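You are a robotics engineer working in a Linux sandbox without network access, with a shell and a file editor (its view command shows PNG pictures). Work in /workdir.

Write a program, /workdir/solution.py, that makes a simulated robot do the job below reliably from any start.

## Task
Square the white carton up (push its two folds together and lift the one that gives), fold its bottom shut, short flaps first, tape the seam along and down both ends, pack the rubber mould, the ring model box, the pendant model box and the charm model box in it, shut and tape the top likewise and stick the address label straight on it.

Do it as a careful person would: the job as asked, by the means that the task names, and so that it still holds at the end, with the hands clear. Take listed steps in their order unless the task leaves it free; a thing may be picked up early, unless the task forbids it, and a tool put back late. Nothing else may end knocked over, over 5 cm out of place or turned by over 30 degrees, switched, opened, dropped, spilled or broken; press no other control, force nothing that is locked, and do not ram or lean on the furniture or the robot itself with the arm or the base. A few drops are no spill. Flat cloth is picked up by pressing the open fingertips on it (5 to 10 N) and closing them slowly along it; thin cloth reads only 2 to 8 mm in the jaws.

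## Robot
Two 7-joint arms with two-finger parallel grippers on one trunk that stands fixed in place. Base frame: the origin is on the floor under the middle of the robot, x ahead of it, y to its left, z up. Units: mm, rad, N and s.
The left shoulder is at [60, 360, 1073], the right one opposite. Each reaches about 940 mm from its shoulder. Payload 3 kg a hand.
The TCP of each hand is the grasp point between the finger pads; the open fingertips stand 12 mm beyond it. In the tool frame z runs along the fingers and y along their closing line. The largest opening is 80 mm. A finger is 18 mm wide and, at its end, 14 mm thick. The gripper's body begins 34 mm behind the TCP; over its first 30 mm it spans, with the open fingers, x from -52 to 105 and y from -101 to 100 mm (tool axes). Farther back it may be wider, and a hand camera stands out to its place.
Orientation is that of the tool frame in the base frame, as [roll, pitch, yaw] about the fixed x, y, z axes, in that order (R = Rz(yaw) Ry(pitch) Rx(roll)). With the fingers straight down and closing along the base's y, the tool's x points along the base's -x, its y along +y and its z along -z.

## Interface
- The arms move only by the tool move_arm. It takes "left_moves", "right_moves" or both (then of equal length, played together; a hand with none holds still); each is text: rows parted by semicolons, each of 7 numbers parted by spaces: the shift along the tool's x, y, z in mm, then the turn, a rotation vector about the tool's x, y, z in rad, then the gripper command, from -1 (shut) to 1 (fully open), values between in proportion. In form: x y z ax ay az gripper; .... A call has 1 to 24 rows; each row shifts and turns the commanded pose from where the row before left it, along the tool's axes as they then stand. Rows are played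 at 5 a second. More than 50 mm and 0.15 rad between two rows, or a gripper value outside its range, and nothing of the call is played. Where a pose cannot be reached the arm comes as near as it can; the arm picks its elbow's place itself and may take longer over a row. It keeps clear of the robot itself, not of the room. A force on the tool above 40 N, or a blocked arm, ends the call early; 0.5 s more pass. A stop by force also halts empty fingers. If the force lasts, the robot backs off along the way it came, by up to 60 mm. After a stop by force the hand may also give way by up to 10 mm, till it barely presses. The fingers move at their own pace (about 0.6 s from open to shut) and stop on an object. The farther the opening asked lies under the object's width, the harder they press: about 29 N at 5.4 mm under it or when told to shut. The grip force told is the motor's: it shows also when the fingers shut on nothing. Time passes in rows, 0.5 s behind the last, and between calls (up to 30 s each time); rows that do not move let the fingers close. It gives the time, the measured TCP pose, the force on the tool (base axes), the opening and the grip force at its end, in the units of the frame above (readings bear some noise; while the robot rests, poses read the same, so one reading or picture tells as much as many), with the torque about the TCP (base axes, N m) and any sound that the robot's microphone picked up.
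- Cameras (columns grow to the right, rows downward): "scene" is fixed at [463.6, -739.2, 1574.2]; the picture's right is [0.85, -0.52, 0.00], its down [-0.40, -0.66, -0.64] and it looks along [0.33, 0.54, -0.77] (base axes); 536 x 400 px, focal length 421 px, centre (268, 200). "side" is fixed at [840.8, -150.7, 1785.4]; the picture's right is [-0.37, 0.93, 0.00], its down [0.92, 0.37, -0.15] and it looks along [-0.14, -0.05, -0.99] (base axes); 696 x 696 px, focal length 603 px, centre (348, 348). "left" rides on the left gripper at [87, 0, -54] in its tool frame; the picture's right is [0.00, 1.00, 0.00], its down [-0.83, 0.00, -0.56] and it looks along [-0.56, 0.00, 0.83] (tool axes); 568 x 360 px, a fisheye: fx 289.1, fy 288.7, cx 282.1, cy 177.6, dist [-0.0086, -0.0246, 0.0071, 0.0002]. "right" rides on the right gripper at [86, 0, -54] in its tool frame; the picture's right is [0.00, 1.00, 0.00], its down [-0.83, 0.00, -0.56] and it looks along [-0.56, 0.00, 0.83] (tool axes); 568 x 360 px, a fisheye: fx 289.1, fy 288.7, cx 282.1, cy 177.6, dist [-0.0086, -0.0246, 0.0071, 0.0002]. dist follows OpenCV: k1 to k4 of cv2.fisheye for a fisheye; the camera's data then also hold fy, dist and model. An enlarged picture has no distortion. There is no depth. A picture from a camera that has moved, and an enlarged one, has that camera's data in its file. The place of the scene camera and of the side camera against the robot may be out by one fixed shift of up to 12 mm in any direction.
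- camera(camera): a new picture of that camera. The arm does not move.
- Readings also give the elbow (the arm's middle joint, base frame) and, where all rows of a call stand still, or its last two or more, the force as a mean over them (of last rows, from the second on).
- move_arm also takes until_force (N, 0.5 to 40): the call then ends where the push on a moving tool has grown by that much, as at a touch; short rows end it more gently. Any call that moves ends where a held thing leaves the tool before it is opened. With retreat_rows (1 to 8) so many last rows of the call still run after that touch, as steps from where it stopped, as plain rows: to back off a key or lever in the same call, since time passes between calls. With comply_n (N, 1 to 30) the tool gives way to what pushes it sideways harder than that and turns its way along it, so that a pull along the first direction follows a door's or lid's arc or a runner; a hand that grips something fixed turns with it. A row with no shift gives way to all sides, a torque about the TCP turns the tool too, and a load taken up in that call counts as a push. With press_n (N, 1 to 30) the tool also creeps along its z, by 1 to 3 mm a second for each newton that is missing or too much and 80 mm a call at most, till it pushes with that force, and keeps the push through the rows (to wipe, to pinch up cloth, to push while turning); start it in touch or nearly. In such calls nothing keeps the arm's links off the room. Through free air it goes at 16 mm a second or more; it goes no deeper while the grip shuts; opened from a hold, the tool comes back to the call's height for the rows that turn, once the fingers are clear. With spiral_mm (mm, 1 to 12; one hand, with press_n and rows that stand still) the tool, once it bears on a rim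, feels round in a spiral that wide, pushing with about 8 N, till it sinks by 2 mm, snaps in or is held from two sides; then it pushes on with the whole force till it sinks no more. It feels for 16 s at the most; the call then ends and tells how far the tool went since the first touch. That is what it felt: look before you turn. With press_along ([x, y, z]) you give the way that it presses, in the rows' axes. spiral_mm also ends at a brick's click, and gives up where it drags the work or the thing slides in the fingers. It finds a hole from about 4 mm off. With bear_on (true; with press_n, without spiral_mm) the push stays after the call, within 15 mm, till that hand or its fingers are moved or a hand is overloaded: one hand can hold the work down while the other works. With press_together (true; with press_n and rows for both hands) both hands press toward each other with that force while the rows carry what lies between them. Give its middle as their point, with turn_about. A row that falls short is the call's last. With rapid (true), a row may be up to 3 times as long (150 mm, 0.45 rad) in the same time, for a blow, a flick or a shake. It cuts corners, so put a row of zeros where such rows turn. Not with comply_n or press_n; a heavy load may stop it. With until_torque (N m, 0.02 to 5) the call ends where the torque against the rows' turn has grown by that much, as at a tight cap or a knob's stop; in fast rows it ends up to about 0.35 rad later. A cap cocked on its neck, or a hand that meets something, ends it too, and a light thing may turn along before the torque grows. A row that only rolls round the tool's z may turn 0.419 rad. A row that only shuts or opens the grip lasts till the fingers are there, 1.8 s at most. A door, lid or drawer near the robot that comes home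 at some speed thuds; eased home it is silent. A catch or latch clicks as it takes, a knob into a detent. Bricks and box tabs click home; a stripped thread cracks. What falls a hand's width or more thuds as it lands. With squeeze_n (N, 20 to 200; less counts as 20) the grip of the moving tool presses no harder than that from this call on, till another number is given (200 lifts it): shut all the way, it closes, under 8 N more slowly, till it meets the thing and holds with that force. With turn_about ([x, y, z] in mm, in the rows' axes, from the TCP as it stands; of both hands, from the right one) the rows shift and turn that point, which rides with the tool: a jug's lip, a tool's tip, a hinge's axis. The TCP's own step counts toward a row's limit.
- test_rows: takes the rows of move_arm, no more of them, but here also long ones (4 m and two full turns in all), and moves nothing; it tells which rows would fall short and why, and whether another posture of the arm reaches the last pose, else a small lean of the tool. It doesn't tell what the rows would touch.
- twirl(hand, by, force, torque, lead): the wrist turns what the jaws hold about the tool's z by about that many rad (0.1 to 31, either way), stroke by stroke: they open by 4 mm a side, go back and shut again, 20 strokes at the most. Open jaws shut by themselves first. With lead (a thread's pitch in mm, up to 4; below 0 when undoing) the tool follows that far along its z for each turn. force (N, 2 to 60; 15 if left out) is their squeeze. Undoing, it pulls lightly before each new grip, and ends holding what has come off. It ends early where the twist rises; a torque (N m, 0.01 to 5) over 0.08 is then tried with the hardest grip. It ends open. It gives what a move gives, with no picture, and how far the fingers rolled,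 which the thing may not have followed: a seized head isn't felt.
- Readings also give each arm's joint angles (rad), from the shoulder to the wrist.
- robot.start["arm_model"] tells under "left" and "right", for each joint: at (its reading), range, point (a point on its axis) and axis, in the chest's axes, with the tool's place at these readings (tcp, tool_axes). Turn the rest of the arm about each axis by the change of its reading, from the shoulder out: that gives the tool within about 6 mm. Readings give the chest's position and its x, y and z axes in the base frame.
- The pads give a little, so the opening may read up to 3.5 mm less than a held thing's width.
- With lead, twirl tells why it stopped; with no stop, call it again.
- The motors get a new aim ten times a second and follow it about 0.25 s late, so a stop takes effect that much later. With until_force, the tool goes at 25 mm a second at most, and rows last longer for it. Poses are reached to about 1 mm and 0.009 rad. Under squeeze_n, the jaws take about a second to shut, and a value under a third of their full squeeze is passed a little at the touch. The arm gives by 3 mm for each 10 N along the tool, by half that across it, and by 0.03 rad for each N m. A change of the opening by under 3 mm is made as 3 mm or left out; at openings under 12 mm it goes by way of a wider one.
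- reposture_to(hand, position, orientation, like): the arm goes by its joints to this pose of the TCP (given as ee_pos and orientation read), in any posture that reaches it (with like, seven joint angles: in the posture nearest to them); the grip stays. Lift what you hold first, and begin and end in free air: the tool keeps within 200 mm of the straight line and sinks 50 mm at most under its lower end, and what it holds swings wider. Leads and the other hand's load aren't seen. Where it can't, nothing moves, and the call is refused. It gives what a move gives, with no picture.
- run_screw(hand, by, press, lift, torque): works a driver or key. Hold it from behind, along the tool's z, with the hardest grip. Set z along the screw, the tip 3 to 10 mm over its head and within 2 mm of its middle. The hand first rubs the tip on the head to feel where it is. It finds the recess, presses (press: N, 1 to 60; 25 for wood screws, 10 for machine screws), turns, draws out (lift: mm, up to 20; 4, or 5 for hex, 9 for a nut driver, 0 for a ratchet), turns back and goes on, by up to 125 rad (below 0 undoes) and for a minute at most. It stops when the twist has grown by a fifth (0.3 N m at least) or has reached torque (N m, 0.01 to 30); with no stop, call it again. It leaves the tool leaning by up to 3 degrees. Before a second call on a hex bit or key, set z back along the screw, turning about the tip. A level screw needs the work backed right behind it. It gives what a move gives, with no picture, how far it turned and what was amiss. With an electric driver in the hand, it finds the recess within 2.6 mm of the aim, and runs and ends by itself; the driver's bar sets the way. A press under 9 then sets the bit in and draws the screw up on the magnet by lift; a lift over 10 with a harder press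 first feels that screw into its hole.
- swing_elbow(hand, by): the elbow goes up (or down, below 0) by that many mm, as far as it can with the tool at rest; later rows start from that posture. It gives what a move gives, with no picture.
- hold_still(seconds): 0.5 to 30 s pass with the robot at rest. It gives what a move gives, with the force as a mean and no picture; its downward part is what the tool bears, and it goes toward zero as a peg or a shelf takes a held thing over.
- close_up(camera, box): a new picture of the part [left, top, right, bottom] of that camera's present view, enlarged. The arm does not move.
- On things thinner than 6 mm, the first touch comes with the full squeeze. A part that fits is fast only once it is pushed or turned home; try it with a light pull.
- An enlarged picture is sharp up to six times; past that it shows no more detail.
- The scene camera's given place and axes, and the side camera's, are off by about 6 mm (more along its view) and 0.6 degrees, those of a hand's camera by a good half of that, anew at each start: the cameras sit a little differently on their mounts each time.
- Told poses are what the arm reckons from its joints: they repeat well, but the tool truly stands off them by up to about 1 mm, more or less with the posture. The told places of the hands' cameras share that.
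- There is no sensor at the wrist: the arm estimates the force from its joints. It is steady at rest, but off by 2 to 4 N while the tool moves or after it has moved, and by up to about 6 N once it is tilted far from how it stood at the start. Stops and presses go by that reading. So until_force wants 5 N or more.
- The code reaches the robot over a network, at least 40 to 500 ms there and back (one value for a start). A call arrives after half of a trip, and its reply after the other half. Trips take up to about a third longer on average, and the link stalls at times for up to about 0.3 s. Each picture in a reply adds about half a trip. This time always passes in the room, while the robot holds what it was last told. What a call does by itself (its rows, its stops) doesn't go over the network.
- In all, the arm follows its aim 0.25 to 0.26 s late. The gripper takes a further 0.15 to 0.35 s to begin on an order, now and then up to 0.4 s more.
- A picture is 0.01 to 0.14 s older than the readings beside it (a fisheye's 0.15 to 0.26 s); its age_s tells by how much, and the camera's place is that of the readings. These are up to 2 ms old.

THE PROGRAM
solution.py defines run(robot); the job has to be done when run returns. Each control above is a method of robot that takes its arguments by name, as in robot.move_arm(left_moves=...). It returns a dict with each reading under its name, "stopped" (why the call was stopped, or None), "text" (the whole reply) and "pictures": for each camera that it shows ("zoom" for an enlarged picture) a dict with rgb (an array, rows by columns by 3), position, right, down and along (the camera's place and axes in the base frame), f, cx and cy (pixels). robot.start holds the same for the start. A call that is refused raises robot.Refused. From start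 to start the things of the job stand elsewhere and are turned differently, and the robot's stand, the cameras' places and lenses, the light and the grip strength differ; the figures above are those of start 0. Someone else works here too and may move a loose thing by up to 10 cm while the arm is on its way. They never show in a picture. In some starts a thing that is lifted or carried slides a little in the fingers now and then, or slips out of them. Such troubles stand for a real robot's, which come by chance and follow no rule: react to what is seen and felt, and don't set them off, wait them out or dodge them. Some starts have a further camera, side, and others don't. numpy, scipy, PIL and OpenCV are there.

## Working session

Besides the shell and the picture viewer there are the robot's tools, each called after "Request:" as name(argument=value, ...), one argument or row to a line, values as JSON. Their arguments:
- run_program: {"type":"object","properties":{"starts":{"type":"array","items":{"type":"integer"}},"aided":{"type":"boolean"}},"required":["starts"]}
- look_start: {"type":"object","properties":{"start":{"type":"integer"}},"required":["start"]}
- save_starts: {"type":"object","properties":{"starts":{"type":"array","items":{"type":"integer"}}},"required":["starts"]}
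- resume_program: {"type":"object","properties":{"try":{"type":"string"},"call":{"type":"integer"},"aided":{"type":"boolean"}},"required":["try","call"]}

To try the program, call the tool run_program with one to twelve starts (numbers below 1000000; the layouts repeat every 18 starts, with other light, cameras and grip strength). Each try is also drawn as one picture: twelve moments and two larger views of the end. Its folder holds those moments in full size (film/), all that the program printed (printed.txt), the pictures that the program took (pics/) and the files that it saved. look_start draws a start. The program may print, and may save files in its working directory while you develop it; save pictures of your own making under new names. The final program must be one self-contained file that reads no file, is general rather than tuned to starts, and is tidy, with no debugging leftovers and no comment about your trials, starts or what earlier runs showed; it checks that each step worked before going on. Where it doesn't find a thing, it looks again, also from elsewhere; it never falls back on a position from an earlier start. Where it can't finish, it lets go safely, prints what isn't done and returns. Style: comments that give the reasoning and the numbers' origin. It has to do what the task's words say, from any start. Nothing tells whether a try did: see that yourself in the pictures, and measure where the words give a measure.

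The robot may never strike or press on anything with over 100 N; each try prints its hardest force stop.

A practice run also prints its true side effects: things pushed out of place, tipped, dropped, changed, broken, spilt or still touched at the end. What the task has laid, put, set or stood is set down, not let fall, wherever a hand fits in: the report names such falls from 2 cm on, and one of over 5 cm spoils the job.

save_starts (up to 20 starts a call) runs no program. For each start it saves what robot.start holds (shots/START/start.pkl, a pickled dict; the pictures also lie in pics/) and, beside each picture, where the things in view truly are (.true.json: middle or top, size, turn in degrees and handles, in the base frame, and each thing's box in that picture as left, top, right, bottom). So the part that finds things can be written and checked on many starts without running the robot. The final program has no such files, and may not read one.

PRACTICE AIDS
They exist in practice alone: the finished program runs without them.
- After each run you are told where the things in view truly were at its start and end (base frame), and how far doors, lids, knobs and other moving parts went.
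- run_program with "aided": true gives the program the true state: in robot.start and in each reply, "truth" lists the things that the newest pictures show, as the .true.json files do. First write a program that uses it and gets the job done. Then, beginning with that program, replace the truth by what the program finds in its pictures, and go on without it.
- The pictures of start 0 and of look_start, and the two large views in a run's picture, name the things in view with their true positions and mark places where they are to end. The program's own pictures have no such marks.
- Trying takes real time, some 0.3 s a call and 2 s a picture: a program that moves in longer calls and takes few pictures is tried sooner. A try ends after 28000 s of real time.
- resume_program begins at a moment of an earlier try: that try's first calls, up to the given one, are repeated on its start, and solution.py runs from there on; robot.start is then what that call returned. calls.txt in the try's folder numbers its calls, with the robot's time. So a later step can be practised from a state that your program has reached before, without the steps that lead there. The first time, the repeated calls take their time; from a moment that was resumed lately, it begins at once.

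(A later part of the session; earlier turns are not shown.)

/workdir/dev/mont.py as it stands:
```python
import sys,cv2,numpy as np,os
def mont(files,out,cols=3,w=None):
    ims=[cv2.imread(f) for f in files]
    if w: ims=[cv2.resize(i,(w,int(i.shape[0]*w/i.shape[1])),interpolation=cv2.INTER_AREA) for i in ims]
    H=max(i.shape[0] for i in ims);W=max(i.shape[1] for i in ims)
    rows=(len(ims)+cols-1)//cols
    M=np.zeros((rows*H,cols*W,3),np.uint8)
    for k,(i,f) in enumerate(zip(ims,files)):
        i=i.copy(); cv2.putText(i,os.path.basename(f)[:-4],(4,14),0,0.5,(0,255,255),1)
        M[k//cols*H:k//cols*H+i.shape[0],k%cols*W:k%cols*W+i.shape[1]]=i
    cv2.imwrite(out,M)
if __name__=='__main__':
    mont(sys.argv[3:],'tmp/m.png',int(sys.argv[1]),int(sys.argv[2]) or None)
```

```bash
cd /workdir && cat src/f_sites.py src/g_job.py; cat dev/dbg.py dev/mk.sh dev/last.sh dev/e1.py
```

```text
# ---------------------------------------------------------------- choosing where to work

OPEN, SHUT = np.zeros(4), np.full(4, 90.0)
# The two rolls. Their grasps are high enough for the cameras, which reach down by 100 mm.
STANDING_UP = (-X, 90, carton_shape(OPEN, OPEN), vec(-OUTER[0], 52, 10))
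TURNING_OVER = (Y, 180, carton_shape(OPEN, SHUT), vec(0, OUTER[1], -10))
HANDLE = Pose(vec(44.5, 0, 29), lean(X, 0))     # the hand on the lying gun
GUN_LOAD = filled(HANDLE.inverse() @ THINGS["gun"].bulk)
LABEL = spot(0, 33, LID)        # along the carton, wholly on one long flap, as the leaflet shows


def sparse(path):
    """A path without the poses that lie close behind another."""
    kept = path[:1]
    for pose in path[1:]:
        if max(pose.gap(kept[-1]) / (30, 0.15)) > 1 or pose is path[-1]:
            kept.append(pose)
    return subdivide([kept], 60, 0.25)[0]


class Work:
    """What the hands do with the carton in one place: paths in its frame, the hardest first."""

    def __init__(self, yaws, paths, load=None):
        self.yaws, self.paths = yaws, [(hand, sparse(path)) for hand, path in paths]
        swept = [carried(*stacked(path), HAND_BALLS) for _, path in self.paths]
        if load is not None:
            swept.append(carried(*stacked(self.paths[0][1]), load))
        balls = np.vstack([each.reshape(-1, 4) for each in swept])
        self.balls = balls[np.unique(np.round(balls / 20), axis=0, return_index=True)[1]]


def erecting():
    return Work(range(-120, -69, 6),
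                [(hand, sum(rolling(hand, LYING, *STANDING_UP), [])) for hand in HANDS] + [("left", LYING @ locking())]
                + [(hand, [squaring(hand, 0) + -12 * SIDE[hand] * X] + [squaring(hand, a) for a in OPENING])
                   for hand in HANDS])


def sealing():
    return Work(range(-48, 31, 6),
                [("right", taping()), ("left", holding_long_flaps()), ("left", steadying()),
                 ("right", creasing(1) + creasing(-1) + holding_short_flaps())]
                + [(hand, folding(hand, (0, 45, 90))) for hand in HANDS], GUN_LOAD)


def turning_over():
    return Work(range(-36, 25, 6), [(hand, sum(rolling(hand, spot(0, 0, 0), *TURNING_OVER), []))
                                    for hand in HANDS])


def filling():
    return Work(range(-72, 1, 12), [("left", packing(side * 24, side)) for side in (-1, 1)])


def addressing():
    return Work(range(-96, 1, 12),
                [("left", LABEL @ [labelling(1, 30, 120), labelling(1, 45, 4), labelling(1, 45, 11, -35)]),
                 ("right", LABEL @ [fingertips(vec(x, 0, z), -X, 30) for x, z in ((90, 90), (40, 0))])])


class Planner:
    """Chooses places for the carton that leave the arms ease and the other things alone."""

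    def __init__(self, rig, eyes):
        self.rig, self.eyes = rig, eyes

    def gaps(self, poses, balls, names):
        """For balls carried to each of several upright poses, the gap to each of some things."""
        gaps, (p, R) = [np.full(len(poses), 1e3)], stacked(poses)
        for shape in [self.rig.room[name] for name in names if name in self.rig.room]:
            low = (poses[0] @ balls[:, :3])[:, 2] - balls[:, 3] < shape[..., 2].max() + 25
            gaps.append(np.concatenate([clearance(carried(p[i:i + 50], R[i:i + 50], balls[low]), shape)
                                        for i in range(0, len(p), 50)]))
        return np.array(gaps)

    def footing(self, poses):
        """How far the middle two thirds of the carton's outline keep from the bench's edge."""
        return carried(*stacked(poses), filled(brick(170, 100, 1)))[..., 0].min(1) - self.eyes.front

    def site(self, start, shape, work):
        """The best pose for some work. 25 mm of room count as much as 0.25 of ease; more is no use."""
        sites = [start] + [spot(x, y, start.p[2], yaw) for x in np.arange(self.eyes.front + 70, 800, 15)
                           for y in range(-460, 41, 20) for yaw in work.yaws]
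        balls = np.vstack([filled(shape), work.balls])
        room = self.gaps(sites, balls, ("leaflet", "feeder", "gun")).min(0)
        room = np.minimum(np.minimum(room, self.footing(sites) - 10), 25) / 100
        # Each of the goods in the way would have to be moved first, and so would the carton.
        cost = 0.06 * (self.gaps(sites, balls, GOODS) < 4).sum(0) + np.array(
            [0.04 * (site is not start) + start.gap(site) @ (1e-4, 1e-2) for site in sites])
        order = [i for i in np.argsort(cost - room) if room[i] > 0]
        score = np.full(len(sites), -np.inf)
        for first in range(0, len(order), 150):
            batch = np.array(order[first:first + 150])
            ease = room[batch]
            for hand, path in work.paths:
                hopeful = (ease > 0) & (ease - cost[batch] > score.max() + 0.01)
                batch, ease = batch[hopeful], ease[hopeful]
                if len(batch):
                    ease = np.minimum(ease, self.rig.arms[hand].postures(
                        [sites[i] @ path for i in batch], self.rig.obstacles("carton", *GOODS), 24)[1])
            score[batch] = np.where(ease > 0, ease - cost[batch], -np.inf)
        if score.max() == -np.inf:
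            raise Trouble("the bench has no place with room and reach for the next step")
        self.last = score.max() + cost[score.argmax()], room[score.argmax()], cost[score.argmax()], len(order)
        return sites[score.argmax()]

    def slide(self, start, goal, shape):
        """A way for the carton over the bench, straight or by way of one other pose."""
        balls, ways = filled(shape), []
        spread = np.linspace(0, 1, 80)[:, None] * np.random.default_rng(0).normal(size=(80, 3))
        for x, y, yaw in spread * (80, 80, 30):
            way = subdivide([[start, start.toward(goal, 0.5) @ spot(x, y, 0, yaw), goal]], 25, 0.14)[0]
            room = self.gaps(way[1:], balls, ("leaflet", "feeder", "gun")).min()
            hit = (self.gaps(way[1:], balls, GOODS).min(1) < 4).sum()
            ways.append((min(room, self.footing(way).min(), 15) - 8 * hit - 0.2 * len(way), way))
        return max(ways, key=lambda each: each[0])[1]


# ---------------------------------------------------------------- the job

def close(a, b, mm, degrees):
    return max(a.gap(b) / (mm, np.radians(degrees))) < 1


class Job:
    def __init__(self, robot):
        self.rig = Rig(robot)
        self.eyes = Eyes(self.rig)
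        self.planner = Planner(self.rig, self.eyes)
        self.steps = [("find the things", self.eyes.survey),
                      ("make room for the carton", lambda: self.bring(erecting())),
                      ("square the carton up", self.square),
                      ("lock", self.lock),
                      ("stand the carton on its top", self.stand_up)]

    @property
    def carton(self):
        return self.eyes.places["carton"]

    # ------------------------------------------------------------ moving things about

    def hover(self, hand, name, grasps, onward=lambda grasp: []):
        """Brings a hand over the best of some grasps on a thing; gives it in the thing's frame.

        Things may be moved while the arm is on its way, so the thing is sought again from there.
        """
        for _ in range(4):
            place = self.eyes.places[name]
            paths = [[place @ grasp + 80 * Z, place @ grasp] + onward(grasp) for grasp in grasps()]
            grasp = place.inverse() @ self.rig.travel(hand, *paths)[1]
            seen = self.eyes.recognise(name, [self.eyes.shoot(hand)])
            if seen and close(place, seen, 10, 8):
                self.rig.go(hand, seen @ grasp + 35 * Z)
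                return grasp
            if not seen:
                self.eyes.find(name, hand, [])
        raise Trouble("the %s does not stay in one place" % name)

    def take_stand(self, paths, opening):
        """Brings hands to the starts of their paths on the carton, and looks at it from there."""
        for _ in range(4):
            carton = self.carton
            for hand, path in paths.items():
                self.rig.grip(hand, opening)
                self.rig.travel(hand, carton @ sparse(path))
            seen = self.eyes.recognise("carton", [self.eyes.shoot(hand) for hand in paths])
            if seen and close(carton, seen, 10, 5):
                return
            if not seen:
                self.eyes.find("carton", hand, [])
        raise Trouble("the carton is not seen from where the hands begin")

    def bring(self, work):
        """Slides the carton to a place that suits some work, and clears the goods from there."""
        shape = self.carton.inverse() @ self.rig.room["carton"]
        site = self.planner.site(self.carton, shape, work)
        for _ in range(6):
            way = self.planner.slide(self.carton, site, shape)
            swept = np.vstack([carried(site.p, site.R, work.balls), *carried(*stacked(way), filled(shape))])
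            for name in GOODS:
                if name in self.rig.room and clearance(swept, self.rig.room[name]) < 4:
                    self.set_aside(name, swept)
            if close(self.carton, site, 8, 3):
                return
            self.drag(way)
        raise Trouble("the carton does not follow the hand")

    def drag(self, way):
        rig, hand = self.rig, "right"
        rig.grip(hand, 80)
        grasp = self.hover(hand, "carton", lambda: dragging(12), lambda g: [pose @ g for pose in way])
        rig.go(hand, self.carton @ grasp + 4 * Z, step=15)
        rig.bear(hand, 10)
        grasp = self.carton.inverse() @ rig.aim[hand]
        rig.go(hand, [pose @ grasp for pose in way[1:]], step=12, angle=0.05)
        rig.shift(hand, 130 * Z)
        self.eyes.place("carton", way[-1])
        self.eyes.find("carton", hand, [self.eyes.shoot(hand)])

    def grasps(self, name, offsets):
        """The ways to take one of the goods that keep the open hand off all else, best first.

        offsets(half) tells where the thing's middle may lie along the tool's x.
        """
        size, found = np.ptp(GOODS[name].shape, (0, 1)), []
        for toward in (X, -X, Y, -Y):
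            for offset in offsets(abs(size @ toward) / 2):
                grasp = Pose(offset * toward + max(size[2] - 10, TIP + 3) * Z, lean(toward, 0))
                pose = self.eyes.places[name] @ grasp
                gap = clearance(carried(pose.p, pose.R, OPEN_HAND), self.rig.obstacles("bench", name))
                if gap > 0:
                    found.append((min(gap, 8, 40 - abs(size @ grasp.R[:, 1]) / 2) - abs(offset) / 20, grasp))
        return [grasp for _, grasp in sorted(found, key=lambda each: -each[0])]

    def pick(self, name, offsets):
        """Lifts one of the goods; gives the hand's pose in the thing's frame."""
        rig = self.rig
        for _ in range(4):
            rig.grip("left", 80)
            grasp = self.hover("left", name, lambda: self.grasps(name, offsets))
            if not rig.go("left", self.eyes.places[name] @ grasp, until_force=7):
                rig.grip("left", 0, squeeze_n=20)
            rig.shift("left", 130 * Z, step=25)
            if abs(rig.opening("left") - np.ptp(GOODS[name].shape @ grasp.R[:, 1])) < 7:
                rig.load["left"] = filled(grasp.inverse() @ GOODS[name].shape)
                del rig.room[name]
                return grasp
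        raise Trouble("the %s could not be picked up" % name)

    def set_down(self, pose):
        """Lowers the left hand's load till it stands, and lets go."""
        rig = self.rig
        rig.go("left", pose + 8 * Z, step=25)
        rig.touch("left", -20 * Z, 5)
        rig.grip("left", min(rig.opening("left") + 14, 80))
        rig.load["left"] = None

    def set_aside(self, name, swept):
        place = self.eyes.places[name]
        grasp = self.pick(name, lambda half: (0, half - 12, 12 - half))
        points = self.eyes.free_spots(vec(450, 300, 0), 85, swept)[:12]
        path = self.rig.travel("left", *[[Pose(p, place.R) @ grasp + z * Z for z in (110, 0)] for p in points])
        self.set_down(path[1])
        self.rig.go("left", path[0])
        self.eyes.place(name, path[1] @ grasp.inverse())
        self.eyes.find(name, "left", [self.eyes.shoot("left")])

    # ------------------------------------------------------------ setting the carton up

    def square(self):
        rig = self.rig

        def beside(hand, height):
            return squaring(hand, 0) + vec(-12 * SIDE[hand], 0, height)

        self.take_stand({hand: [beside(hand, 110)] + [squaring(hand, a) for a in OPENING] for hand in HANDS}, 50)
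        flat = self.carton
        rig.move({hand: flat @ [beside(hand, 30), beside(hand, 5)] for hand in HANDS}, step=20)
        # The left fold is only 7 mm high, so that hand feels for the bench.
        low = (rig.touch("left", -15 * Z).p - (flat @ beside("left", -3)).p) * Z
        rig.move({"left": [flat @ beside("left", 0) + low, flat @ squaring("left", 0) + low],
                  "right": flat @ [beside("right", 0), squaring("right", 0) + 5 * X]}, step=5)
        # Where the right hand feels the carton against the left tells its length to the millimetre.
        slack = {"left": low, "right": rig.touch("right", flat.R @ X * -15).p - (flat @ squaring("right", 0)).p}
        print('slack',flat.R.T@slack['right'])
        for part in (OPENING[:19],OPENING[19:]):
            rig.move({hand: [flat @ squaring(hand, a) + slack[hand] for a in part] for hand in HANDS}, step=4)
            st(part[-1]); snap('left')
        rig.bear("right", 22, rig.aim["right"].R[:, 2], 40); st('cradle'); snap('left')
        self.eyes.lower, self.eyes.upper, self.eyes.skew = OPEN, OPEN, 90
        lying = self.eyes.place("carton", flat @ LYING)
        rig.go("left", [rig.aim["left"] + lying.R @ by for by in (vec(-15, 0, 0), vec(-40, 20, 0))], step=8)
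        rig.shift("left", 180 * Z)

    def lock(self):
        rig, eyes = self.rig, self.eyes
        for _ in range(3):
            eyes.recognise("carton", [eyes.look("left", self.carton.p, self.carton.yaw + 55, 380, 45)]); tr('',T=DBG['last']); st('')
            if abs(eyes.skew - 90) < 1.5:
                break
            rig.shift("right", -WIDTH * cos(eyes.skew) * self.carton.R[:, 0], step=3)
        lying = self.carton
        rig.grip("left", 0)
        path = rig.travel("left", lying @ locking())
        rig.go("left", path[1]); snap('left','pre')
        for part in (path[2:8],path[8:11],path[11:13],path[13:]):
            rig.go("left", part, step=6); st('lock'); snap('left','lock')
        rig.go("left", path[::-1], step=25)
        rig.go("right", [rig.aim["right"] + lying.R @ by for by in (vec(6, 10, 0), vec(40, 40, 0))], step=5)
        rig.shift("right", 100 * Z)
        eyes.upper = vec(0, 0, 52, 0)
        eyes.recognise("carton", [eyes.look("left", self.carton.p, self.carton.yaw + 55, 380, 45)]); tr('',T=DBG['last'])

    def roll(self, carton, axis, angle, shape, grasp):
        rig = self.rig
        parts = {hand: rolling(hand, carton, carton.R @ axis, angle, shape, grasp) for hand in HANDS}
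        for hand in HANDS:
            rig.grip(hand, 40)
            rig.travel(hand, sparse(sum(parts[hand], [])))
        for k, step in enumerate((15, 15, 10)):
            rig.move({hand: parts[hand][k] for hand in HANDS}, step=step, angle=0.1)
            st('roll'); snap('scene','roll',carton.p)
        return rolled(carton, carton.R @ axis, angle, shape)

    def stand_up(self):
        self.eyes.place("carton", self.roll(self.carton, *STANDING_UP))
        self.eyes.recognise("carton", [self.eyes.look(hand, self.carton.p, -SIDE[hand] * 50) for hand in HANDS]); tr('',T=DBG['last'])


def run(robot):
    job = Job(robot)
    for name, step in job.steps:
        step()
# ---- development hooks (never part of the final program)
import builtins, pickle, time, traceback
np.set_printoptions(suppress=True,linewidth=200,precision=2)
def print(*a):
    with open('log.txt','a') as f: builtins.print(*a,file=f)
DBG={'n':0,'truth':{},'hop':False}
_note=Rig.note
def note(s,r):
    _note(s,r)
    if r.get('heard'): print('   heard',r['heard'])
    if r['stopped'] and 'as was asked' not in r['stopped']: print('   STOP',r['stopped'][:150])
    for k,v in r.items():
        if 'out of reach' in k: print('   !',k,v)
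Rig.note=note
_hop=Rig.hop
def hop(s,h,q):
    t=s.reading['time']; d=np.abs(q-s.joints(h)).max(); ok=_hop(s,h,q); e=np.abs(q-s.joints(h)).max()
    if not ok or e>0.15 or DBG['hop'] or s.reading['time']-t>6: print('   hop',h,ok,'d%.2f err %.2f %.1fs'%(d,e,s.reading['time']-t),q)
    return ok
Rig.hop=hop
_init=Rig.__init__
def init(s,robot):
    if 'arm_model' not in robot.start:
        r=robot.hold_still(seconds=0.5); pics=robot.start.get('pictures'); robot.start.update(r); robot.start.update(ARM); robot.start['pictures']=pics
    _init(s,robot); DBG['rig']=s
    for h in HANDS:
        if s.reading[h+'_finger_force']>15: s.jaws[h]=0
Rig.__init__=init
def st(tag,hs=HANDS):
    s=DBG['rig']; print(tag,'t=%.0f'%s.reading['time'],' | '.join('%s p%s F%s o%.1f'%(h[0],s.pose(h).p.round(1),s.force(h),s.opening(h)) for h in hs))
def tr(tag='',more=(),T=None):
    T={t['name']:t for t in (T or DBG['rig'].reading.get('truth') or [])}; DBG['truth'].update(T); o=[]
    for n,t in sorted(T.items()):
        if 'now' in t and 'carton' in n:
            if abs(t['now'])>.5 and 'back wall' not in n and not ('right wall' in n and 'white carton left wall' in T): o.append(''.join(w[0] for w in n.replace('back','K').split()[2:])+'=%g'%(round(t['now'],1 if 'wall' in n else 0)+0))
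        elif n=='white carton' or any(m in n for m in more): o.append('%s %s y%s t%s'%(n.split()[-1 if n=='white carton' else 0],[int(x) for x in t.get('centre',t.get('top'))],t['yaw'],t.get('tilt')))
    print('  T',tag,' '.join(o)); return DBG['truth']
def dproj(c,P):
    d=np.asarray(P,float)-c['position']; x,y,z=d@c['right'],d@c['down'],d@c['along']
    if c.get('model')=='fisheye':
        r=np.hypot(x,y)+1e-9; t=np.arctan2(r,z)
        return np.stack([c['cx']+c['f']*t*x/r,c['cy']+c['fy']*t*y/r],-1)
    return np.stack([c['cx']+c['f']*x/z,c['cy']+c['f']*y/z],-1)
def snap(cam,name=None,P=None,rad=220,more=()):
    robot=DBG['rig'].robot; r=robot.camera(camera=cam); p=r['pictures'][cam]; T=r.get('truth')
    if P is not None:
        uv=dproj(p,P); k=rad/norm(P-p['position'])*p['f']; H,W=p['rgb'].shape[:2]
        try: p=robot.close_up(camera=cam,box=[int(max(0,uv[0]-k)),int(max(0,uv[1]-k)),int(min(W,uv[0]+k)),int(min(H,uv[1]+k))])['pictures']['zoom']
        except Exception as e: print('zoom',e)
    if name:
        im=p['rgb'][:,:,::-1]; DBG['n']+=1; name='v%02d_%s'%(DBG['n'],name)
        cv2.imwrite(name+'.png',im[::-1,::-1] if cam in HANDS else im); pickle.dump(dict(p,poses={h:(DBG['rig'].pose(h).p,DBG['rig'].pose(h).R) for h in HANDS},truth=T),open(name+'.pkl','wb'))
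    return tr(name or '',more,T) if T else None
def campose(pos,target,right):
    al=unit(target-pos); r=unit(right-al*(right@al)); R=np.column_stack([r,np.cross(al,r),al])@np.array([[0,1,0],[-0.828,0,-0.561],[-0.561,0,0.828]])
    R=Rotation.from_matrix(R).as_matrix(); return Pose(pos-R@[86.5,0,-54],R)
def truecarton(up):
    T=DBG['truth']; c=vec(*T['white carton']['centre']); a=T['white carton']['yaw']; u=turn(Z,a)@X; w=np.cross(Z,u)*-up
    th=[t['now'] for n,t in T.items() if n.endswith(('left wall','right wall'))]; th=th[0] if th else 90
    m=c+76.75*(u*cos(th)+w*sin(th)); return spot(m[0],m[1],740,wrap(a+30,180)-30)
def plain(o):
    if isinstance(o,Pose): return ('@P',o.p,o.R)
    if isinstance(o,dict): return {k:plain(v) for k,v in o.items()}
    if isinstance(o,list): return [plain(v) for v in o]
    return o
def unplain(o):
    if isinstance(o,tuple) and len(o)==3 and isinstance(o[0],str) and o[0]=='@P': return Pose(o[1],o[2])
    if isinstance(o,dict): return {k:unplain(v) for k,v in o.items()}
    if isinstance(o,list): return [unplain(v) for v in o]
    return o
SKIP={'robot','arms','reading','rig','eyes','planner','steps'}
def parts(job): return dict(job=job,rig=job.rig,eyes=job.eyes)
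class Counted:
    def __init__(s,robot,n): s._r=robot; s.n=n; s.start=robot.start; s.Refused=robot.Refused
    def __getattr__(s,k):
        f=getattr(s._r,k)
        def g(**a): s.n+=1; return f(**a)
        return g
_site=Planner.site
def site(s,*a):
    t=time.time(); r=_site(s,*a); print('  site',r.p.round(),round(r.yaw),'same' if r is a[0] else '',np.round(getattr(s,'last',[0])[:3],2),'%.0fs'%(time.time()-t)); return r
Planner.site=site
_shoot=Eyes.shoot
def shoot(s,h):
    r=s.rig.robot; got={}
    class R:
        def camera(_,**k): got.update(r.camera(**k)); return got
    s.rig.robot=R()
    try: p=_shoot(s,h)
    finally: s.rig.robot=r
    T=got.get('truth') or []; DBG['truth'].update({t['name']:t for t in T}); DBG['last']=T
    if KEEP: pickle.dump(dict(got['pictures'][h],hand=h,truth=T,reading={k:v for k,v in s.rig.reading.items() if k not in('pictures','truth')},eyes=plain({k:v for k,v in vars(s).items() if k not in SKIP}),room=s.rig.room,load=s.rig.load),open('shot_%04d.pkl'%r.n,'wb'))
    return p
Eyes.shoot=shoot
_fit=fit; SH=[]
def fit(*a):
    r=_fit(*a); SH.append(int(100*r[1])); return r
_rec=Eyes.recognise
def recognise(s,n,*a,**k):
    SH.clear(); was=s.places.get(n); r=_rec(s,n,*a,**k); t=DBG['truth'].get({'carton':'white carton'}.get(n,n))
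    if 'leaflet' in s.rig.room and len(a[0])<8 or r is None: print('  see',n.split()[0],'#%d'%s.rig.robot.n,r and '%s %.1f'%(r.p.round(1),r.yaw),'moved %.1f %.1f'%tuple(r.gap(was)*(1,57.3)) if r and was else '','q%d/%d'%(max(SH+[0]),len(SH)),*(('sk%.1f'%s.skew,s.upper.round(),truestate()) if n=='carton' and s.skew else ()),'true %s %s'%(t['centre'],t['yaw']) if t and n!='carton' else '')
    return r
Eyes.recognise=recognise
KEEP=True; UNTIL=99
def after(job): pass
def run(robot):
    import base64,zlib
    ck=pickle.loads(zlib.decompress(base64.b64decode(CK))) if CK else dict(i=0,n=0,state={})
    robot=Counted(robot,ck['n'])
    try:
        job=Job(robot); DBG['job']=job
        for k,v in ck['state'].items(): vars(parts(job)[k]).update(unplain(v))
        for i,(name,step) in list(enumerate(job.steps))[ck['i']:UNTIL]:
            t=time.time(); print('==',i,name,'#%d'%robot.n,'t=%.0f'%job.rig.reading['time']); step()
            pickle.dump(dict(i=i+1,n=robot.n,state={k:plain({a:b for a,b in vars(o).items() if a not in SKIP}) for k,o in parts(job).items()}),open('ck_%02d.pkl'%(i+1),'wb'))
        after(job); print('DONE #%d'%robot.n,'t=%.0f'%job.rig.reading['time'])
    except Exception: print('#%d'%robot.n,''.join(l for l in traceback.format_exc().splitlines(True) if '^^' not in l and 'File' not in l)[-900:]); st('fail'); snap('scene','fail',DBG['job'].eyes.places['carton'].p if 'carton' in DBG['job'].eyes.places else None,350)

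def truestate():
    T={t['name']:t for t in DBG.get('last',[])}; W={n.split()[2]:t for n,t in T.items() if n.endswith(' wall')}
    if not T: return ''
    if 'white carton' in T: W['front']=T['white carton']
    c=[(vec(*W[a]['centre'])+W[b]['centre'])/2 for a,b in (('left','right'),('front','back')) if a in W and b in W]
    return 'TRUE %s y%s sk%s %s'%((np.mean(c,0).round(1) if c else None),T.get('white carton',{}).get('yaw'),[t['now'] for n,t in W.items() if n in('left','right')][:1],' '.join(''.join(w[0] for w in n.replace('back','K').split()[2:4])+str(round(t['now'])) for n,t in sorted(T.items()) if n.endswith('flap') and abs(t['now'])>.9))
#!/bin/bash
# usage: mk.sh [run-prefix step]  -> builds solution.py with debug hooks (dev/e1.py may override); prints the call to resume from
cd /workdir; cat src/*.py dev/armdata.py dev/dbg.py dev/e1.py > solution.py
python3 - "$@" <<'P' 
import sys,glob,pickle,zlib,base64
ck=None
if len(sys.argv)>2:
    f=glob.glob(f'runs/{sys.argv[1]}*/ck_{int(sys.argv[2]):02d}.pkl'); f=sorted(f,key=len)[0]; raw=open(f,'rb').read(); ck=base64.b64encode(zlib.compress(raw)).decode(); print(f,'call',pickle.loads(raw)['n'])
open('solution.py','a').write('\nCK=%r\n'%ck)
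P
python3 -m py_compile solution.py
#!/bin/bash
# usage: last.sh cols width  -> prints newest run's log, montage of its v*.png into tmp/m.png
d=$(ls -d /workdir/runs/* | sort -V | tail -1); echo $d; cut -c1-${CUT:-260} $d/log.txt | tail -${TAIL:-80}
cd /workdir; ls $d/v*.png >/dev/null 2>&1 && python3 dev/mont.py ${1:-3} ${2:-500} $d/v*.png
date
UNTIL=5
```

View /workdir/start0/pics/000_scene.png

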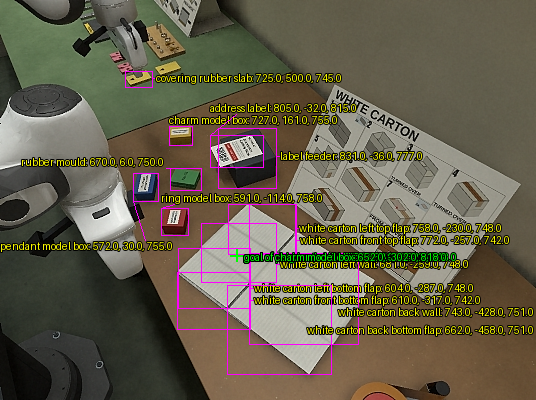

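```bash
cd /workdir && ls runs/061_start0 | head -50; CUT=200 dev/last.sh 4 380; ls bak; cat dev/off.py
```

```text
calls.txt
ck_04.pkl
ck_05.pkl
film
film.png
log.txt
pics
printed.txt
shot_0103.pkl
shot_0107.pkl
shot_0130.pkl
shot_0154.pkl
shot_0158.pkl
solution.py
v01_pre.pkl
v01_pre.png
v02_lock.pkl
v02_lock.png
v03_lock.pkl
v03_lock.png
v04_lock.pkl
v04_lock.png
v05_lock.pkl
v05_lock.png
v06_roll.pkl
v06_roll.png
v07_roll.pkl
v07_roll.png
v08_roll.pkl
v08_roll.png
/workdir/runs/061_start0
== 3 lock #99 t=149
  see carton #103 [ 596.3 -250.4  818. ] -97.2 moved 7.7 0.1 q98/1 sk98.1 [-1.  1.  1. -5.] TRUE [ 595.  -249.8  818. ] y-97.0 sk[97.9]  
  T  carton [594, -260, 742] y-97.0 t0 lw=97.9
 t=153 l p[ 468.3 -129.3 1063.8] F[ 1.2 -0.1  1.1] o51.1 | r p[ 579.8 -357.2  888.3] F[-1.2  0.  20. ] o50.4
  see carton #107 [ 595.4 -261.2  818. ] -97.3 moved 10.8 0.1 q98/1 sk89.5 [-1.  1.  1. -4.] TRUE [ 594.  -260.5  818.8] y-97.0 sk[89.4]  
  T  carton [594, -260, 742] y-97.0 t0 lw=89.4
 t=157 l p[ 471.1 -136.2 1064. ] F[ 0.6 -0.1  0.3] o51.1 | r p[ 577.2 -379.   889.3] F[-2.  -2.4 21.5] o50.3
  T v01_pre lw=89.3
lock t=171 l p[ 512.7 -148.9  839.5] F[-3.6  3.1 -1.6] o0.0 | r p[ 577.5 -381.1  889.2] F[-1.3 -5.9 21.6] o50.2
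  T v02_lock lbf=26 lw=88.7
lock t=173 l p[ 523.7 -169.9  839.3] F[-4.8  0.7 -1. ] o0.0 | r p[ 577.7 -379.7  889.3] F[-0.1 -3.6 20.9] o50.2
  T v03_lock lbf=56 lw=89.2
lock t=174 l p[ 534.1 -178.9  839.5] F[-5.1 -2.6 -1.2] o0.0 | r p[ 577.9 -378.9  889.3] F[ 0.7 -1.5 20.3] o50.2
  T v04_lock lbf=73 lw=89.5
lock t=176 l p[ 546.4 -182.5  839.9] F[-4.4 -4.2 -3.5] o0.0 | r p[ 578.3 -378.1  889.3] F[ 1.5  0.1 19.8] o50.2
  T v05_lock lbf=91 lw=89.8
  see carton #130 [ 594.8 -264.7  818. ] -97.6 moved 3.6 0.2 q94/1 sk85.7 [-2. -1. 45. -3.] TRUE [ 594. -264.  819.] yNone sk[85.7] lb45 
  T  fbf=-1 lbf=45 lw=85.7
== 4 stand the carton on its top #130 t=192
roll t=209 l p[ 602.  -143.4  871.5] F[1.2 8.1 0. ] o40.1 | r p[ 569.8 -384.4  871.7] F[ 3.7 -5.9  0.4] o40.1
  T v06_roll fbf=-1 lbf=45 lw=85.6
roll t=214 l p[ 663.2 -152.3  874.1] F[-0.7  5.3 -2.1] o40.1 | r p[ 631.2 -391.9  873.8] F[ 4.8 -3.9 -0.9] o40.2
  T v07_roll carton [520, -253, 865] y-98.0 t90 lbf=45 lw=88.9
roll t=218 l p[ 667.7 -107.8 1002.1] F[ 0.  -1.6 -2.4] o40.0 | r p[ 624.7 -435.8 1003. ] F[6.5 3.3 0.3] o40.0
  T v08_roll carton [521, -243, 864] y-98.0 t90 fbf=-2 lbf=45 lw=84.4
  see carton #158 [ 594.6 -259.8  862.5] -97.8 moved 4.9 0.2 q96/1 sk84.7 [ 1. -2. 46. -1.] TRUE [ 595.8 -260.   864. ] y-98.0 sk[84.4] fb-2 lb45 
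  T  carton [521, -243, 864] y-98.0 t90 fbf=-2 lbf=45 lw=84.4
DONE #158 t=228
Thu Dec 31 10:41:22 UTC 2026
src_0814
src_0955
import glob,pickle,time
exec(''.join(open(f).read() for f in sorted(glob.glob('/workdir/src/*.py'))))
np.set_printoptions(suppress=True,linewidth=200,precision=2)
START=pickle.load(open('/workdir/shots/13/start.pkl','rb'))
ARMS={h:Arm(START,h) for h in HANDS}
TABLE=boxes((365,1200,-1500,1500,0,740))[0]
def rate(h,paths,tries=48,blocks=None):
    return ARMS[h].postures(subdivide(paths,50,.2),blocks or [TABLE],tries)
SURV=(0,2,3,5,6,7,9,10,12,14)
def truth(s):
    import json
    T={t['name']:t for f in glob.glob(f'/workdir/shots/{s%18}/pics/*.true.json') for t in json.load(open(f))['things']}
    if s%18==7: T['white carton']=dict(centre=[744,-300,742],yaw=-127)
    return T
PAL={'bench':(40,70,110),'white':(255,255,255),'dark':(60,60,60),'green':(0,200,0),'red':(0,0,255),'blue':(255,60,0),'amber':(0,200,255)}
def classes(p): return np.uint8(sum(p.colours[k][...,None]*np.array(v) for k,v in PAL.items())*p.seen[...,None])

class Fake:
    class Refused(Exception): pass
    def __init__(s): s.start=START
def replay(f):
    """runs Eyes.survey on saved pictures"""
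    D=pickle.load(open(f,'rb')); robot=Fake(); rig=Rig(robot); eyes=Eyes(rig); T={}
    def look_round(h):
        out=[]
        for d in D:
            if d['hand']==h:
                rig.reading=d['reading']; robot.camera=lambda camera:{'pictures':{h:d}}; out.append(eyes.shoot(h)); T.update({t['name']:t for t in d['truth'] or []})
        return out
    eyes.look_round=look_round; rig.park=rig.shift=lambda *a,**k:0; rig.travel=lambda h,*p:p[0]; rig.touch=lambda *a:Pose(vec(0,0,752.5))
    eyes.survey(); return eyes,T
def drawroom(room,extra=(),name=''):
    im=np.full((330,480,3),255,np.uint8); px=lambda P:np.int32(np.stack([(520-P[...,1])/2.9,(1200-P[...,0])/2.9],-1))
    for n,sh in room.items():
        for c in sh: cv2.fillConvexPoly(im,cv2.convexHull(px(c)),{'bench':(170,200,230),'neighbours':(220,220,220),'carton':(255,255,255),'leaflet':(150,150,150),'feeder':(0,0,0)}.get(n) or PAL[THINGS[n].colour])
    for sh,col in extra:
        for c in sh: cv2.polylines(im,[cv2.convexHull(px(c))],True,col)
    cv2.putText(im,str(name),(3,20),0,.7,(0,0,255),2); return im
def grid(ims,n):
    ims=list(ims)+[0*ims[0]]*(-len(ims)%n); cv2.imwrite('/workdir/tmp/m.png',np.vstack([np.hstack(ims[i:i+n]) for i in range(0,len(ims),n)]))
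def overlay(p,shapes,im=None):
    im=p.rgb[:,:,::-1].copy() if im is None else im; im=np.uint8(im*(0.5+0.5*p.seen[...,None]))
    for sh in shapes: cv2.drawContours(im,cv2.findContours(np.uint8(p.outline(sh)),cv2.RETR_EXTERNAL,1)[0],-1,(255,0,255))
    return im[::-1,::-1]
def world(s):
    d=pickle.load(open(f'/workdir/tmp/rooms/{s}.pkl','rb')); rig=Rig(Fake()); e=Eyes(rig); rig.room=d['room']; e.places={n:Pose(*v) for n,v in d['places'].items()}; e.front,e.right,e.left=d['edges']; e.top=740
    return rig,e,Planner(rig,e)
def unplain(o):
    if isinstance(o,tuple) and len(o)==3 and isinstance(o[0],str) and o[0]=='@P': return Pose(o[1],o[2])
    if isinstance(o,dict): return {k:unplain(v) for k,v in o.items()}
    if isinstance(o,list): return [unplain(v) for v in o]
    return o
def shots(run,*ns):
    """rebuilds eyes and pictures from saved shots (call numbers; all if none)"""
    d=sorted(glob.glob(f'/workdir/runs/{run}*'),key=len)[0]; out=[]
    for f in [f'{d}/shot_{n:04d}.pkl' for n in ns] or sorted(glob.glob(d+'/shot_*')):
        s=pickle.load(open(f,'rb')); robot=Fake(); rig=Rig(robot); e=Eyes(rig); vars(e).update(unplain(s['eyes'])); rig.room=s['room']; rig.reading=s['reading']; rig.load=s['load']
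        robot.camera=lambda camera:{'pictures':{camera:s}}; p=e.shoot(s['hand']); p.truth={t['name']:t for t in s['truth']}; p.n=int(f[-8:-4]); p.eyes=e; out.append(p)
    return e,out
def half(im,k=.6): return cv2.resize(im,None,fx=k,fy=k,interpolation=cv2.INTER_AREA)
def marks(p,shape,colour=None,im=None,k=1,crop=True):
    im=np.uint8(255*(p.rgb[:,:,::-1]/255.)**.7*(0.5+0.5*p.seen[...,None])); u,n,st=p.edges(shape,colour,2); q=p.project(rim(shape)[0][u])
    im=cv2.resize(im,None,fx=2,fy=2)
    for a,ok in zip(q,st.max(1)>.35): cv2.circle(im,tuple(np.int32(2*a+1)),1,(0,255,0) if ok else (0,0,255),-1)
    if len(q):
        c=(q.min(0)+q.max(0)); r=np.ptp(q,axis=0).max()+40; im=cv2.getRectSubPix(im,(int(2*r),int(2*r)),tuple(map(float,c)))
    return cv2.resize(im[::-1,::-1],(int(400*k),)*2,interpolation=cv2.INTER_AREA)
def truestate(T,near):
    """true centre, yaw, skew, flap angles by name"""
    W={n.split()[2]:t for n,t in T.items() if n.endswith(' wall')}
    if 'white carton' in T: W['front']=T['white carton']
    c=[(vec(*W[a]['centre'])+W[b]['centre'])/2 for a,b in (('left','right'),('front','back')) if a in W and b in W]
    return (np.mean(c,0).round(1) if c else None),T.get('white carton',{}).get('yaw'),[t['now'] for n,t in W.items() if n in('left','right')][:1],{''.join(w[0] for w in n.replace('back','K').split()[2:4]):round(t['now']) for n,t in T.items() if n.endswith('flap') and abs(t['now'])>.9}
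_fit=fit; SH=[]
def fit(*a):
    r=_fit(*a); SH.append(int(100*r[1])); return r
```

```bash
cd /workdir && ls runs | tr '\n' ' '; echo; for r in 033 034; do d=$(ls -d runs/${r}*|head -1); echo "=== $d"; awk '/^def run\(/{p=1} p' $d/solution.py | tail -60; cut -c1-220 $d/log.txt | tail -50; done
```

```text
002_start0 003_start0 004_start13 005_start13 006_start13 007_start13 008_start13 009_start13 010_start13 011_start13 012_start13 013_start13 014_start13 015_start13 016_start13 017_start13 018_start13 019_start13 020_start13 021_start13 022_start13 023_start13 024_start13 025_start13 026_start13 027_start13 028_start13 029_start13 030_start13 031_start13 032_start13 033_start13 034_start13 035_start13 036_start13 037_start13 038_start13 039_start13 040_start13 041_start13 042_start13 043_start13 044_start13 045_start13 046_start13 047_start13 048_start13 049_start13 050_start13 051_start6 052_start0 052_start10 052_start12 052_start14 052_start2 052_start3 052_start5 052_start6 052_start7 052_start9 053_start0 054_start0 055_start0 056_start0 057_start0 058_start0 059_start0 060_start0 061_start0 
=== runs/033_start13
def run(robot):
    b=B(robot); look(b,cam='side'); m,u,w,th=sframe(b); print(m,u,th)
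    H=m+48*Z; d=-w
    def edge(a,r): 
        R=lean(d,45,1)
        return H-76.7*d+r*(Z*cos(a)+d*sin(a))-R@[0,0,13],R
    b.rel('left',40*Z); b.go('left',*edge(-4,100)); b.go('left',*edge(-4,82)); b.st('free'); 
    for r in(78,76,74,72,70):
        b.go('left',*edge(-4,r)); b.st(r,['left'])
        if b.F('left')[2]>12: break
    for a in range(0,41,4):
        b.go('left',*edge(a,r),step=3); b.st(a); b.tr()
        if b.F('left')[2]>25: break
    look(b,'two',H,cam='side'); b.snap('left','l')
  T None white carton [514.0, -212.0, 864.0] y-20.0 t90 Kbf=-4 Kw=92.7 fbf=0 ftf=0 lbf=106 lw=87.3 rbf=108 rtf=0 rw=87.3
[ 543.61828875 -141.19520163  864.        ] [ 0.93969262 -0.34202014  0.        ] 87.3
free t=187.1 l p[575.5, -55.3, 1003.2] F[1.4, 1.3, 2.5] o70.0 | r p[530.5, -178.7, 907.7] F[-1.0, 1.1, 4.4] o80.0
78 t=188.0 l p[575.3, -54.8, 999.3] F[1.2, 0.6, 3.9] o70.0
76 t=188.8 l p[575.2, -55.3, 997.9] F[2.9, 2.3, 5.6] o70.0
74 t=189.7 l p[575.2, -55.0, 997.5] F[2.2, 2.9, 8.0] o70.0
72 t=190.5 l p[575.2, -54.6, 996.9] F[2.1, 3.6, 11.7] o70.0
70 t=191.3 l p[575.5, -54.9, 995.9] F[2.5, 3.5, 14.1] o70.0
0 t=192.4 l p[573.7, -59.4, 995.7] F[0.8, 4.5, 11.0] o70.0 | r p[530.4, -179.0, 907.7] F[-0.9, 0.4, 4.2] o80.0
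  T  white carton [514.0, -212.0, 864.0] y-20.0 t90 Kbf=0 Kw=92.7 fbf=0 ftf=0 lbf=106 lw=87.3 rbf=108 rtf=0 rw=87.3
4 t=193.4 l p[572.2, -63.9, 995.5] F[1.5, 4.1, 12.8] o70.0 | r p[530.4, -179.1, 907.7] F[-1.0, 0.0, 4.1] o80.0
  T  white carton [514.0, -213.0, 864.0] y-20.0 t90 Kbf=4 Kw=92.7 fbf=0 ftf=0 lbf=106 lw=87.3 rbf=108 rtf=0 rw=87.3
8 t=194.5 l p[570.5, -68.4, 995.3] F[1.1, 2.4, 15.3] o70.0 | r p[530.4, -179.1, 907.7] F[-1.0, 0.3, 4.1] o80.0
  T  white carton [514.0, -213.0, 864.0] y-20.0 t90 Kbf=8 Kw=92.7 fbf=0 ftf=0 lbf=106 lw=87.3 rbf=108 rtf=0 rw=87.3
12 t=195.5 l p[568.8, -72.9, 994.0] F[3.4, 6.7, 15.3] o70.0 | r p[530.4, -179.1, 907.7] F[-1.1, 0.2, 4.2] o80.0
  T  white carton [514.0, -213.0, 864.0] y-20.0 t90 Kbf=11 Kw=92.7 fbf=0 ftf=1 lbf=106 lw=87.3 rbf=108 rtf=0 rw=87.3
16 t=196.6 l p[567.5, -76.6, 993.5] F[2.4, 5.8, 14.3] o70.0 | r p[530.5, -179.2, 907.6] F[-1.2, 0.0, 4.3] o80.0
  T  white carton [514.0, -213.0, 864.0] y-20.0 t90 Kbf=14 Kw=92.7 fbf=0 ftf=1 lbf=106 lw=87.3 rbf=108 rtf=0 rw=87.3
20 t=197.6 l p[565.7, -82.0, 991.7] F[1.0, 5.7, 14.7] o70.0 | r p[530.5, -179.2, 907.6] F[-1.1, -0.1, 4.1] o80.0
  T  white carton [514.0, -213.0, 864.0] y-20.0 t90 Kbf=19 Kw=92.7 fbf=0 ftf=1 lbf=106 lw=87.3 rbf=108 rtf=0 rw=87.3
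24 t=198.7 l p[564.0, -86.2, 989.7] F[2.5, 3.7, 12.6] o70.0 | r p[530.5, -179.2, 907.6] F[-1.4, 0.3, 4.3] o80.0
  T  white carton [514.0, -213.0, 864.0] y-20.0 t90 Kbf=23 Kw=92.7 fbf=0 ftf=1 lbf=106 lw=87.3 rbf=108 rtf=0 rw=87.3
28 t=199.7 l p[562.7, -90.4, 987.3] F[3.0, 3.2, 12.0] o70.0 | r p[530.5, -179.2, 907.6] F[-1.4, 0.4, 4.3] o80.0
  T  white carton [514.0, -213.0, 864.0] y-20.0 t90 Kbf=27 Kw=92.7 fbf=0 ftf=1 lbf=106 lw=87.3 rbf=108 rtf=0 rw=87.3
32 t=200.8 l p[561.2, -94.4, 984.5] F[2.5, 3.5, 11.3] o70.0 | r p[530.6, -179.2, 907.6] F[-1.3, 0.1, 4.3] o80.0
  T  white carton [514.0, -213.0, 864.0] y-20.0 t90 Kbf=31 Kw=92.7 fbf=0 ftf=1 lbf=106 lw=87.3 rbf=108 rtf=0 rw=87.3
36 t=201.9 l p[559.8, -98.8, 980.6] F[3.0, 3.4, 10.7] o70.0 | r p[530.6, -179.2, 907.5] F[-1.3, 0.3, 4.4] o80.0
  T  white carton [514.0, -213.0, 864.0] y-20.0 t90 Kbf=36 Kw=92.7 fbf=0 ftf=1 lbf=106 lw=87.3 rbf=108 rtf=0 rw=87.3
40 t=202.9 l p[558.2, -102.6, 977.4] F[2.4, 3.3, 10.7] o70.0 | r p[530.6, -179.2, 907.5] F[-1.4, -0.1, 4.2] o80.0
  T  white carton [514.0, -213.0, 864.0] y-20.0 t90 Kbf=40 Kw=92.7 fbf=0 ftf=1 lbf=106 lw=87.3 rbf=108 rtf=0 rw=87.3
  T two white carton [514.0, -213.0, 864.0] y-20.0 t90 Kbf=40 Kw=92.7 fbf=0 ftf=1 lbf=106 lw=87.3 rbf=108 rtf=0 rw=87.3
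=== runs/034_start13
def run(robot):
    b=B(robot); look(b,cam='side'); m,u,w,th=sframe(b); print(m,u,th)
    H=m+48*Z
    def edge(d,a,r): 
        R=lean(d,45,1); e=lambda a: Z*cos(a)+d*sin(a)
        return H-76.7*d+r*e(a)-9*e(max(a,45))+9*e(45)+Z*np.interp(a,[45,90],[0,1])-R@[0,0,13],R
    b.rel('right',130*Z,step=15); b.rel('right',-100*w+40*Z); b.tr('out')
    for a0,a1 in((40,60),(60,80),(80,90),(90,95)):
        b.mv(left=[edge(-w,k,70) for k in np.linspace(a0,a1,5)],step=8); b.st(a1,['left']); b.tr()
    b.mv(left=[edge(-w,k,72) for k in range(90,20,-10)]+[edge(-w,20,120),edge(-w,-30,200)]); b.tr('rel')
    b.go('right',*edge(w,-20,200),70) if 0 else None
    plan2(b,'right',[edge(w,0,130),edge(w,0,70),edge(w,90,70)]); b.grip('right',70); b.go('right',*edge(w,0,82)); b.go('right',*edge(w,0,70),step=4); b.st('edge',['right'])
    for a0,a1 in((0,20),(20,40),(40,60),(60,80),(80,95)):
        b.mv(right=[edge(w,k,70) for k in np.linspace(a0,a1,6)],step=8); b.st(a1,['right']); b.tr()
        assert ang(b,'front bottom flap')>a1-15
    b.mv(right=[edge(w,k,72) for k in range(90,20,-10)]+[edge(w,20,120),edge(w,-40,300)]); look(b,'rel',H,cam='side'); m,u,w,th=sframe(b); H=m+48*Z
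    R=lean(u,35,1); P=H-60*u
    plan2(b,'left',[tip(P+100*Z,R),tip(P,R)]); b.grip('left',60)
    for z in(40,20,12,9):
        b.go('left',*tip(P+z*Z,R),step=8); b.st(z,['left']); b.tr()
    look(b,'shut',H,cam='side'); look(b,'shut',H)
  T None white carton [514.0, -213.0, 864.0] y-20.0 t90 Kbf=40 Ktf=1 Kw=92.7 fbf=0 ftf=1 lbf=106 ltf=-1 lw=87.3 rbf=108 rtf=0
[ 543.61828875 -142.19520163  864.        ] [ 0.93969262 -0.34202014  0.        ] 87.3
  T out white carton [513.0, -214.0, 864.0] y-20.0 t90 Kbf=39 Ktf=0 Kw=92.6 fbf=0 ftf=1 lbf=83 ltf=-1 lw=87.4 rbf=88 rtf=0
60 t=209.4 l p[552.4, -117.0, 960.1] F[0.5, 1.9, 9.4] o70.0
  T  white carton [513.0, -214.0, 864.0] y-20.0 t90 Kbf=59 Ktf=0 Kw=92.6 fbf=0 ftf=2 lbf=86 ltf=-1 lw=87.4 rbf=89 rtf=0
80 t=211.1 l p[549.9, -123.7, 939.2] F[2.8, 3.7, 8.3] o70.0
  T  white carton [513.0, -213.0, 864.0] y-20.0 t90 Kbf=80 Ktf=0 Kw=92.6 fbf=0 ftf=1 lbf=89 ltf=-1 lw=87.4 rbf=90 rtf=0
90 t=212.7 l p[549.7, -124.5, 928.9] F[1.8, 1.8, 9.3] o70.0
  T  white carton [514.0, -213.0, 864.0] y-20.0 t90 Kbf=90 Ktf=0 Kw=92.6 fbf=0 ftf=1 lbf=90 ltf=-1 lw=87.4 rbf=90 rtf=0
95 t=214.3 l p[549.6, -124.6, 928.4] F[-0.3, 3.5, 20.0] o70.0
  T  white carton [514.0, -213.0, 864.0] y-20.0 t90 Kbf=90 Ktf=0 Kw=92.6 fbf=0 ftf=1 lbf=90 ltf=-1 lw=87.4 rbf=90 rtf=0
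  T rel white carton [512.0, -215.0, 864.0] y-20.0 t90 Kbf=47 Ktf=0 Kw=92.6 fbf=0 ftf=1 lbf=84 ltf=-1 lw=87.4 rbf=89 rtf=0
  plan right 0.66 7 direct 0.66 7
edge t=224.3 r p[514.9, -223.1, 996.4] F[-2.0, -0.8, 12.2] o70.0
20 t=226.2 r p[523.0, -201.7, 992.0] F[-1.0, -3.2, 12.0] o70.0
  T  white carton [515.0, -209.0, 864.0] y-20.0 t90 Kbf=44 Ktf=3 Kw=91.5 fbf=17 ftf=-3 lbf=85 ltf=-1 lw=88.5 rbf=88 rtf=0
40 t=228.1 r p[530.7, -181.3, 977.1] F[-1.2, -2.3, 5.6] o70.0
  T  white carton [515.0, -208.0, 864.0] y-21.0 t90 Kbf=44 Ktf=3 Kw=90.5 fbf=37 ftf=-3 lbf=86 ltf=-1 lw=89.5 rbf=87 rtf=0
60 t=230.0 r p[534.9, -167.7, 960.6] F[-1.0, -1.7, 5.1] o70.0
  T  white carton [514.0, -208.0, 864.0] y-21.0 t90 Kbf=44 Ktf=2 Kw=90.5 fbf=57 ftf=-3 lbf=88 ltf=-1 lw=89.5 rbf=87 rtf=0
80 t=231.8 r p[537.0, -160.9, 939.8] F[-2.4, -1.2, 4.6] o70.0
  T  white carton [513.0, -210.0, 864.0] y-21.0 t90 Kbf=44 Ktf=1 Kw=90.7 fbf=80 ftf=-1 lbf=89 ltf=-1 lw=89.3 rbf=89 rtf=0
95 t=233.7 r p[537.9, -160.1, 928.5] F[-1.2, 0.0, 14.0] o70.0
  T  white carton [513.0, -210.0, 864.0] y-21.0 t90 Kbf=44 Ktf=0 Kw=90.7 fbf=90 ftf=-1 lbf=90 ltf=-1 lw=89.3 rbf=90 rtf=0
  T rel white carton [513.0, -208.0, 864.0] y-20.0 t90 Kbf=44 Ktf=1 Kw=91.3 fbf=45 lbf=88 ltf=-1 lw=88.7 rbf=88 rtf=0 rw=88.7
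  plan left 0.43 6 direct -1.0 11
   reposture [ 0.13 -0.06  0.75  1.98 -0.4   0.71  0.78]
40 t=248.6 l p[480.8, -113.9, 958.3] F[1.4, 1.4, 6.9] o60.0
  T  white carton [513.0, -209.0, 864.0] y-20.0 t90 Kbf=58 Ktf=0 Kw=91.1 fbf=59 ftf=0 lbf=88 ltf=-1 lw=88.9 rbf=88 rw=88.9
20 t=249.8 l p[480.5, -115.0, 940.1] F[1.4, 2.2, 9.8] o59.6
  T  white carton [513.0, -210.0, 864.0] y-20.0 t90 Kbf=77 Ktf=0 Kw=91.2 fbf=77 ftf=0 lbf=89 ltf=-1 lw=88.8 rbf=89 rw=88.8
12 t=250.7 l p[481.0, -114.6, 932.9] F[1.4, -0.3, 10.3] o59.2
  T  white carton [513.0, -210.0, 864.0] y-20.0 t90 Kbf=85 Ktf=0 Kw=91.2 fbf=85 ftf=0 lbf=90 ltf=-1 lw=88.8 rbf=90 rw=88.8
9 t=251.5 l p[480.8, -115.2, 930.4] F[2.3, 0.9, 12.9] o59.2
  T  white carton [512.0, -210.0, 864.0] y-20.0 t90 Kbf=89 Ktf=0 Kw=91.2 fbf=89 ftf=1 lbf=90 ltf=-1 lw=88.8 rbf=90 rw=88.8
  T shut white carton [512.0, -210.0, 864.0] y-20.0 t90 Kbf=89 Ktf=0 Kw=91.2 fbf=89 ftf=1 lbf=90 ltf=-1 lw=88.8 rbf=90
  T shut white carton [512.0, -210.0, 864.0] y-20.0 t90 Kbf=89 Ktf=0 Kw=91.2 fbf=89 ftf=1 lbf=90 ltf=-1 lw=88.8 rbf=90
```

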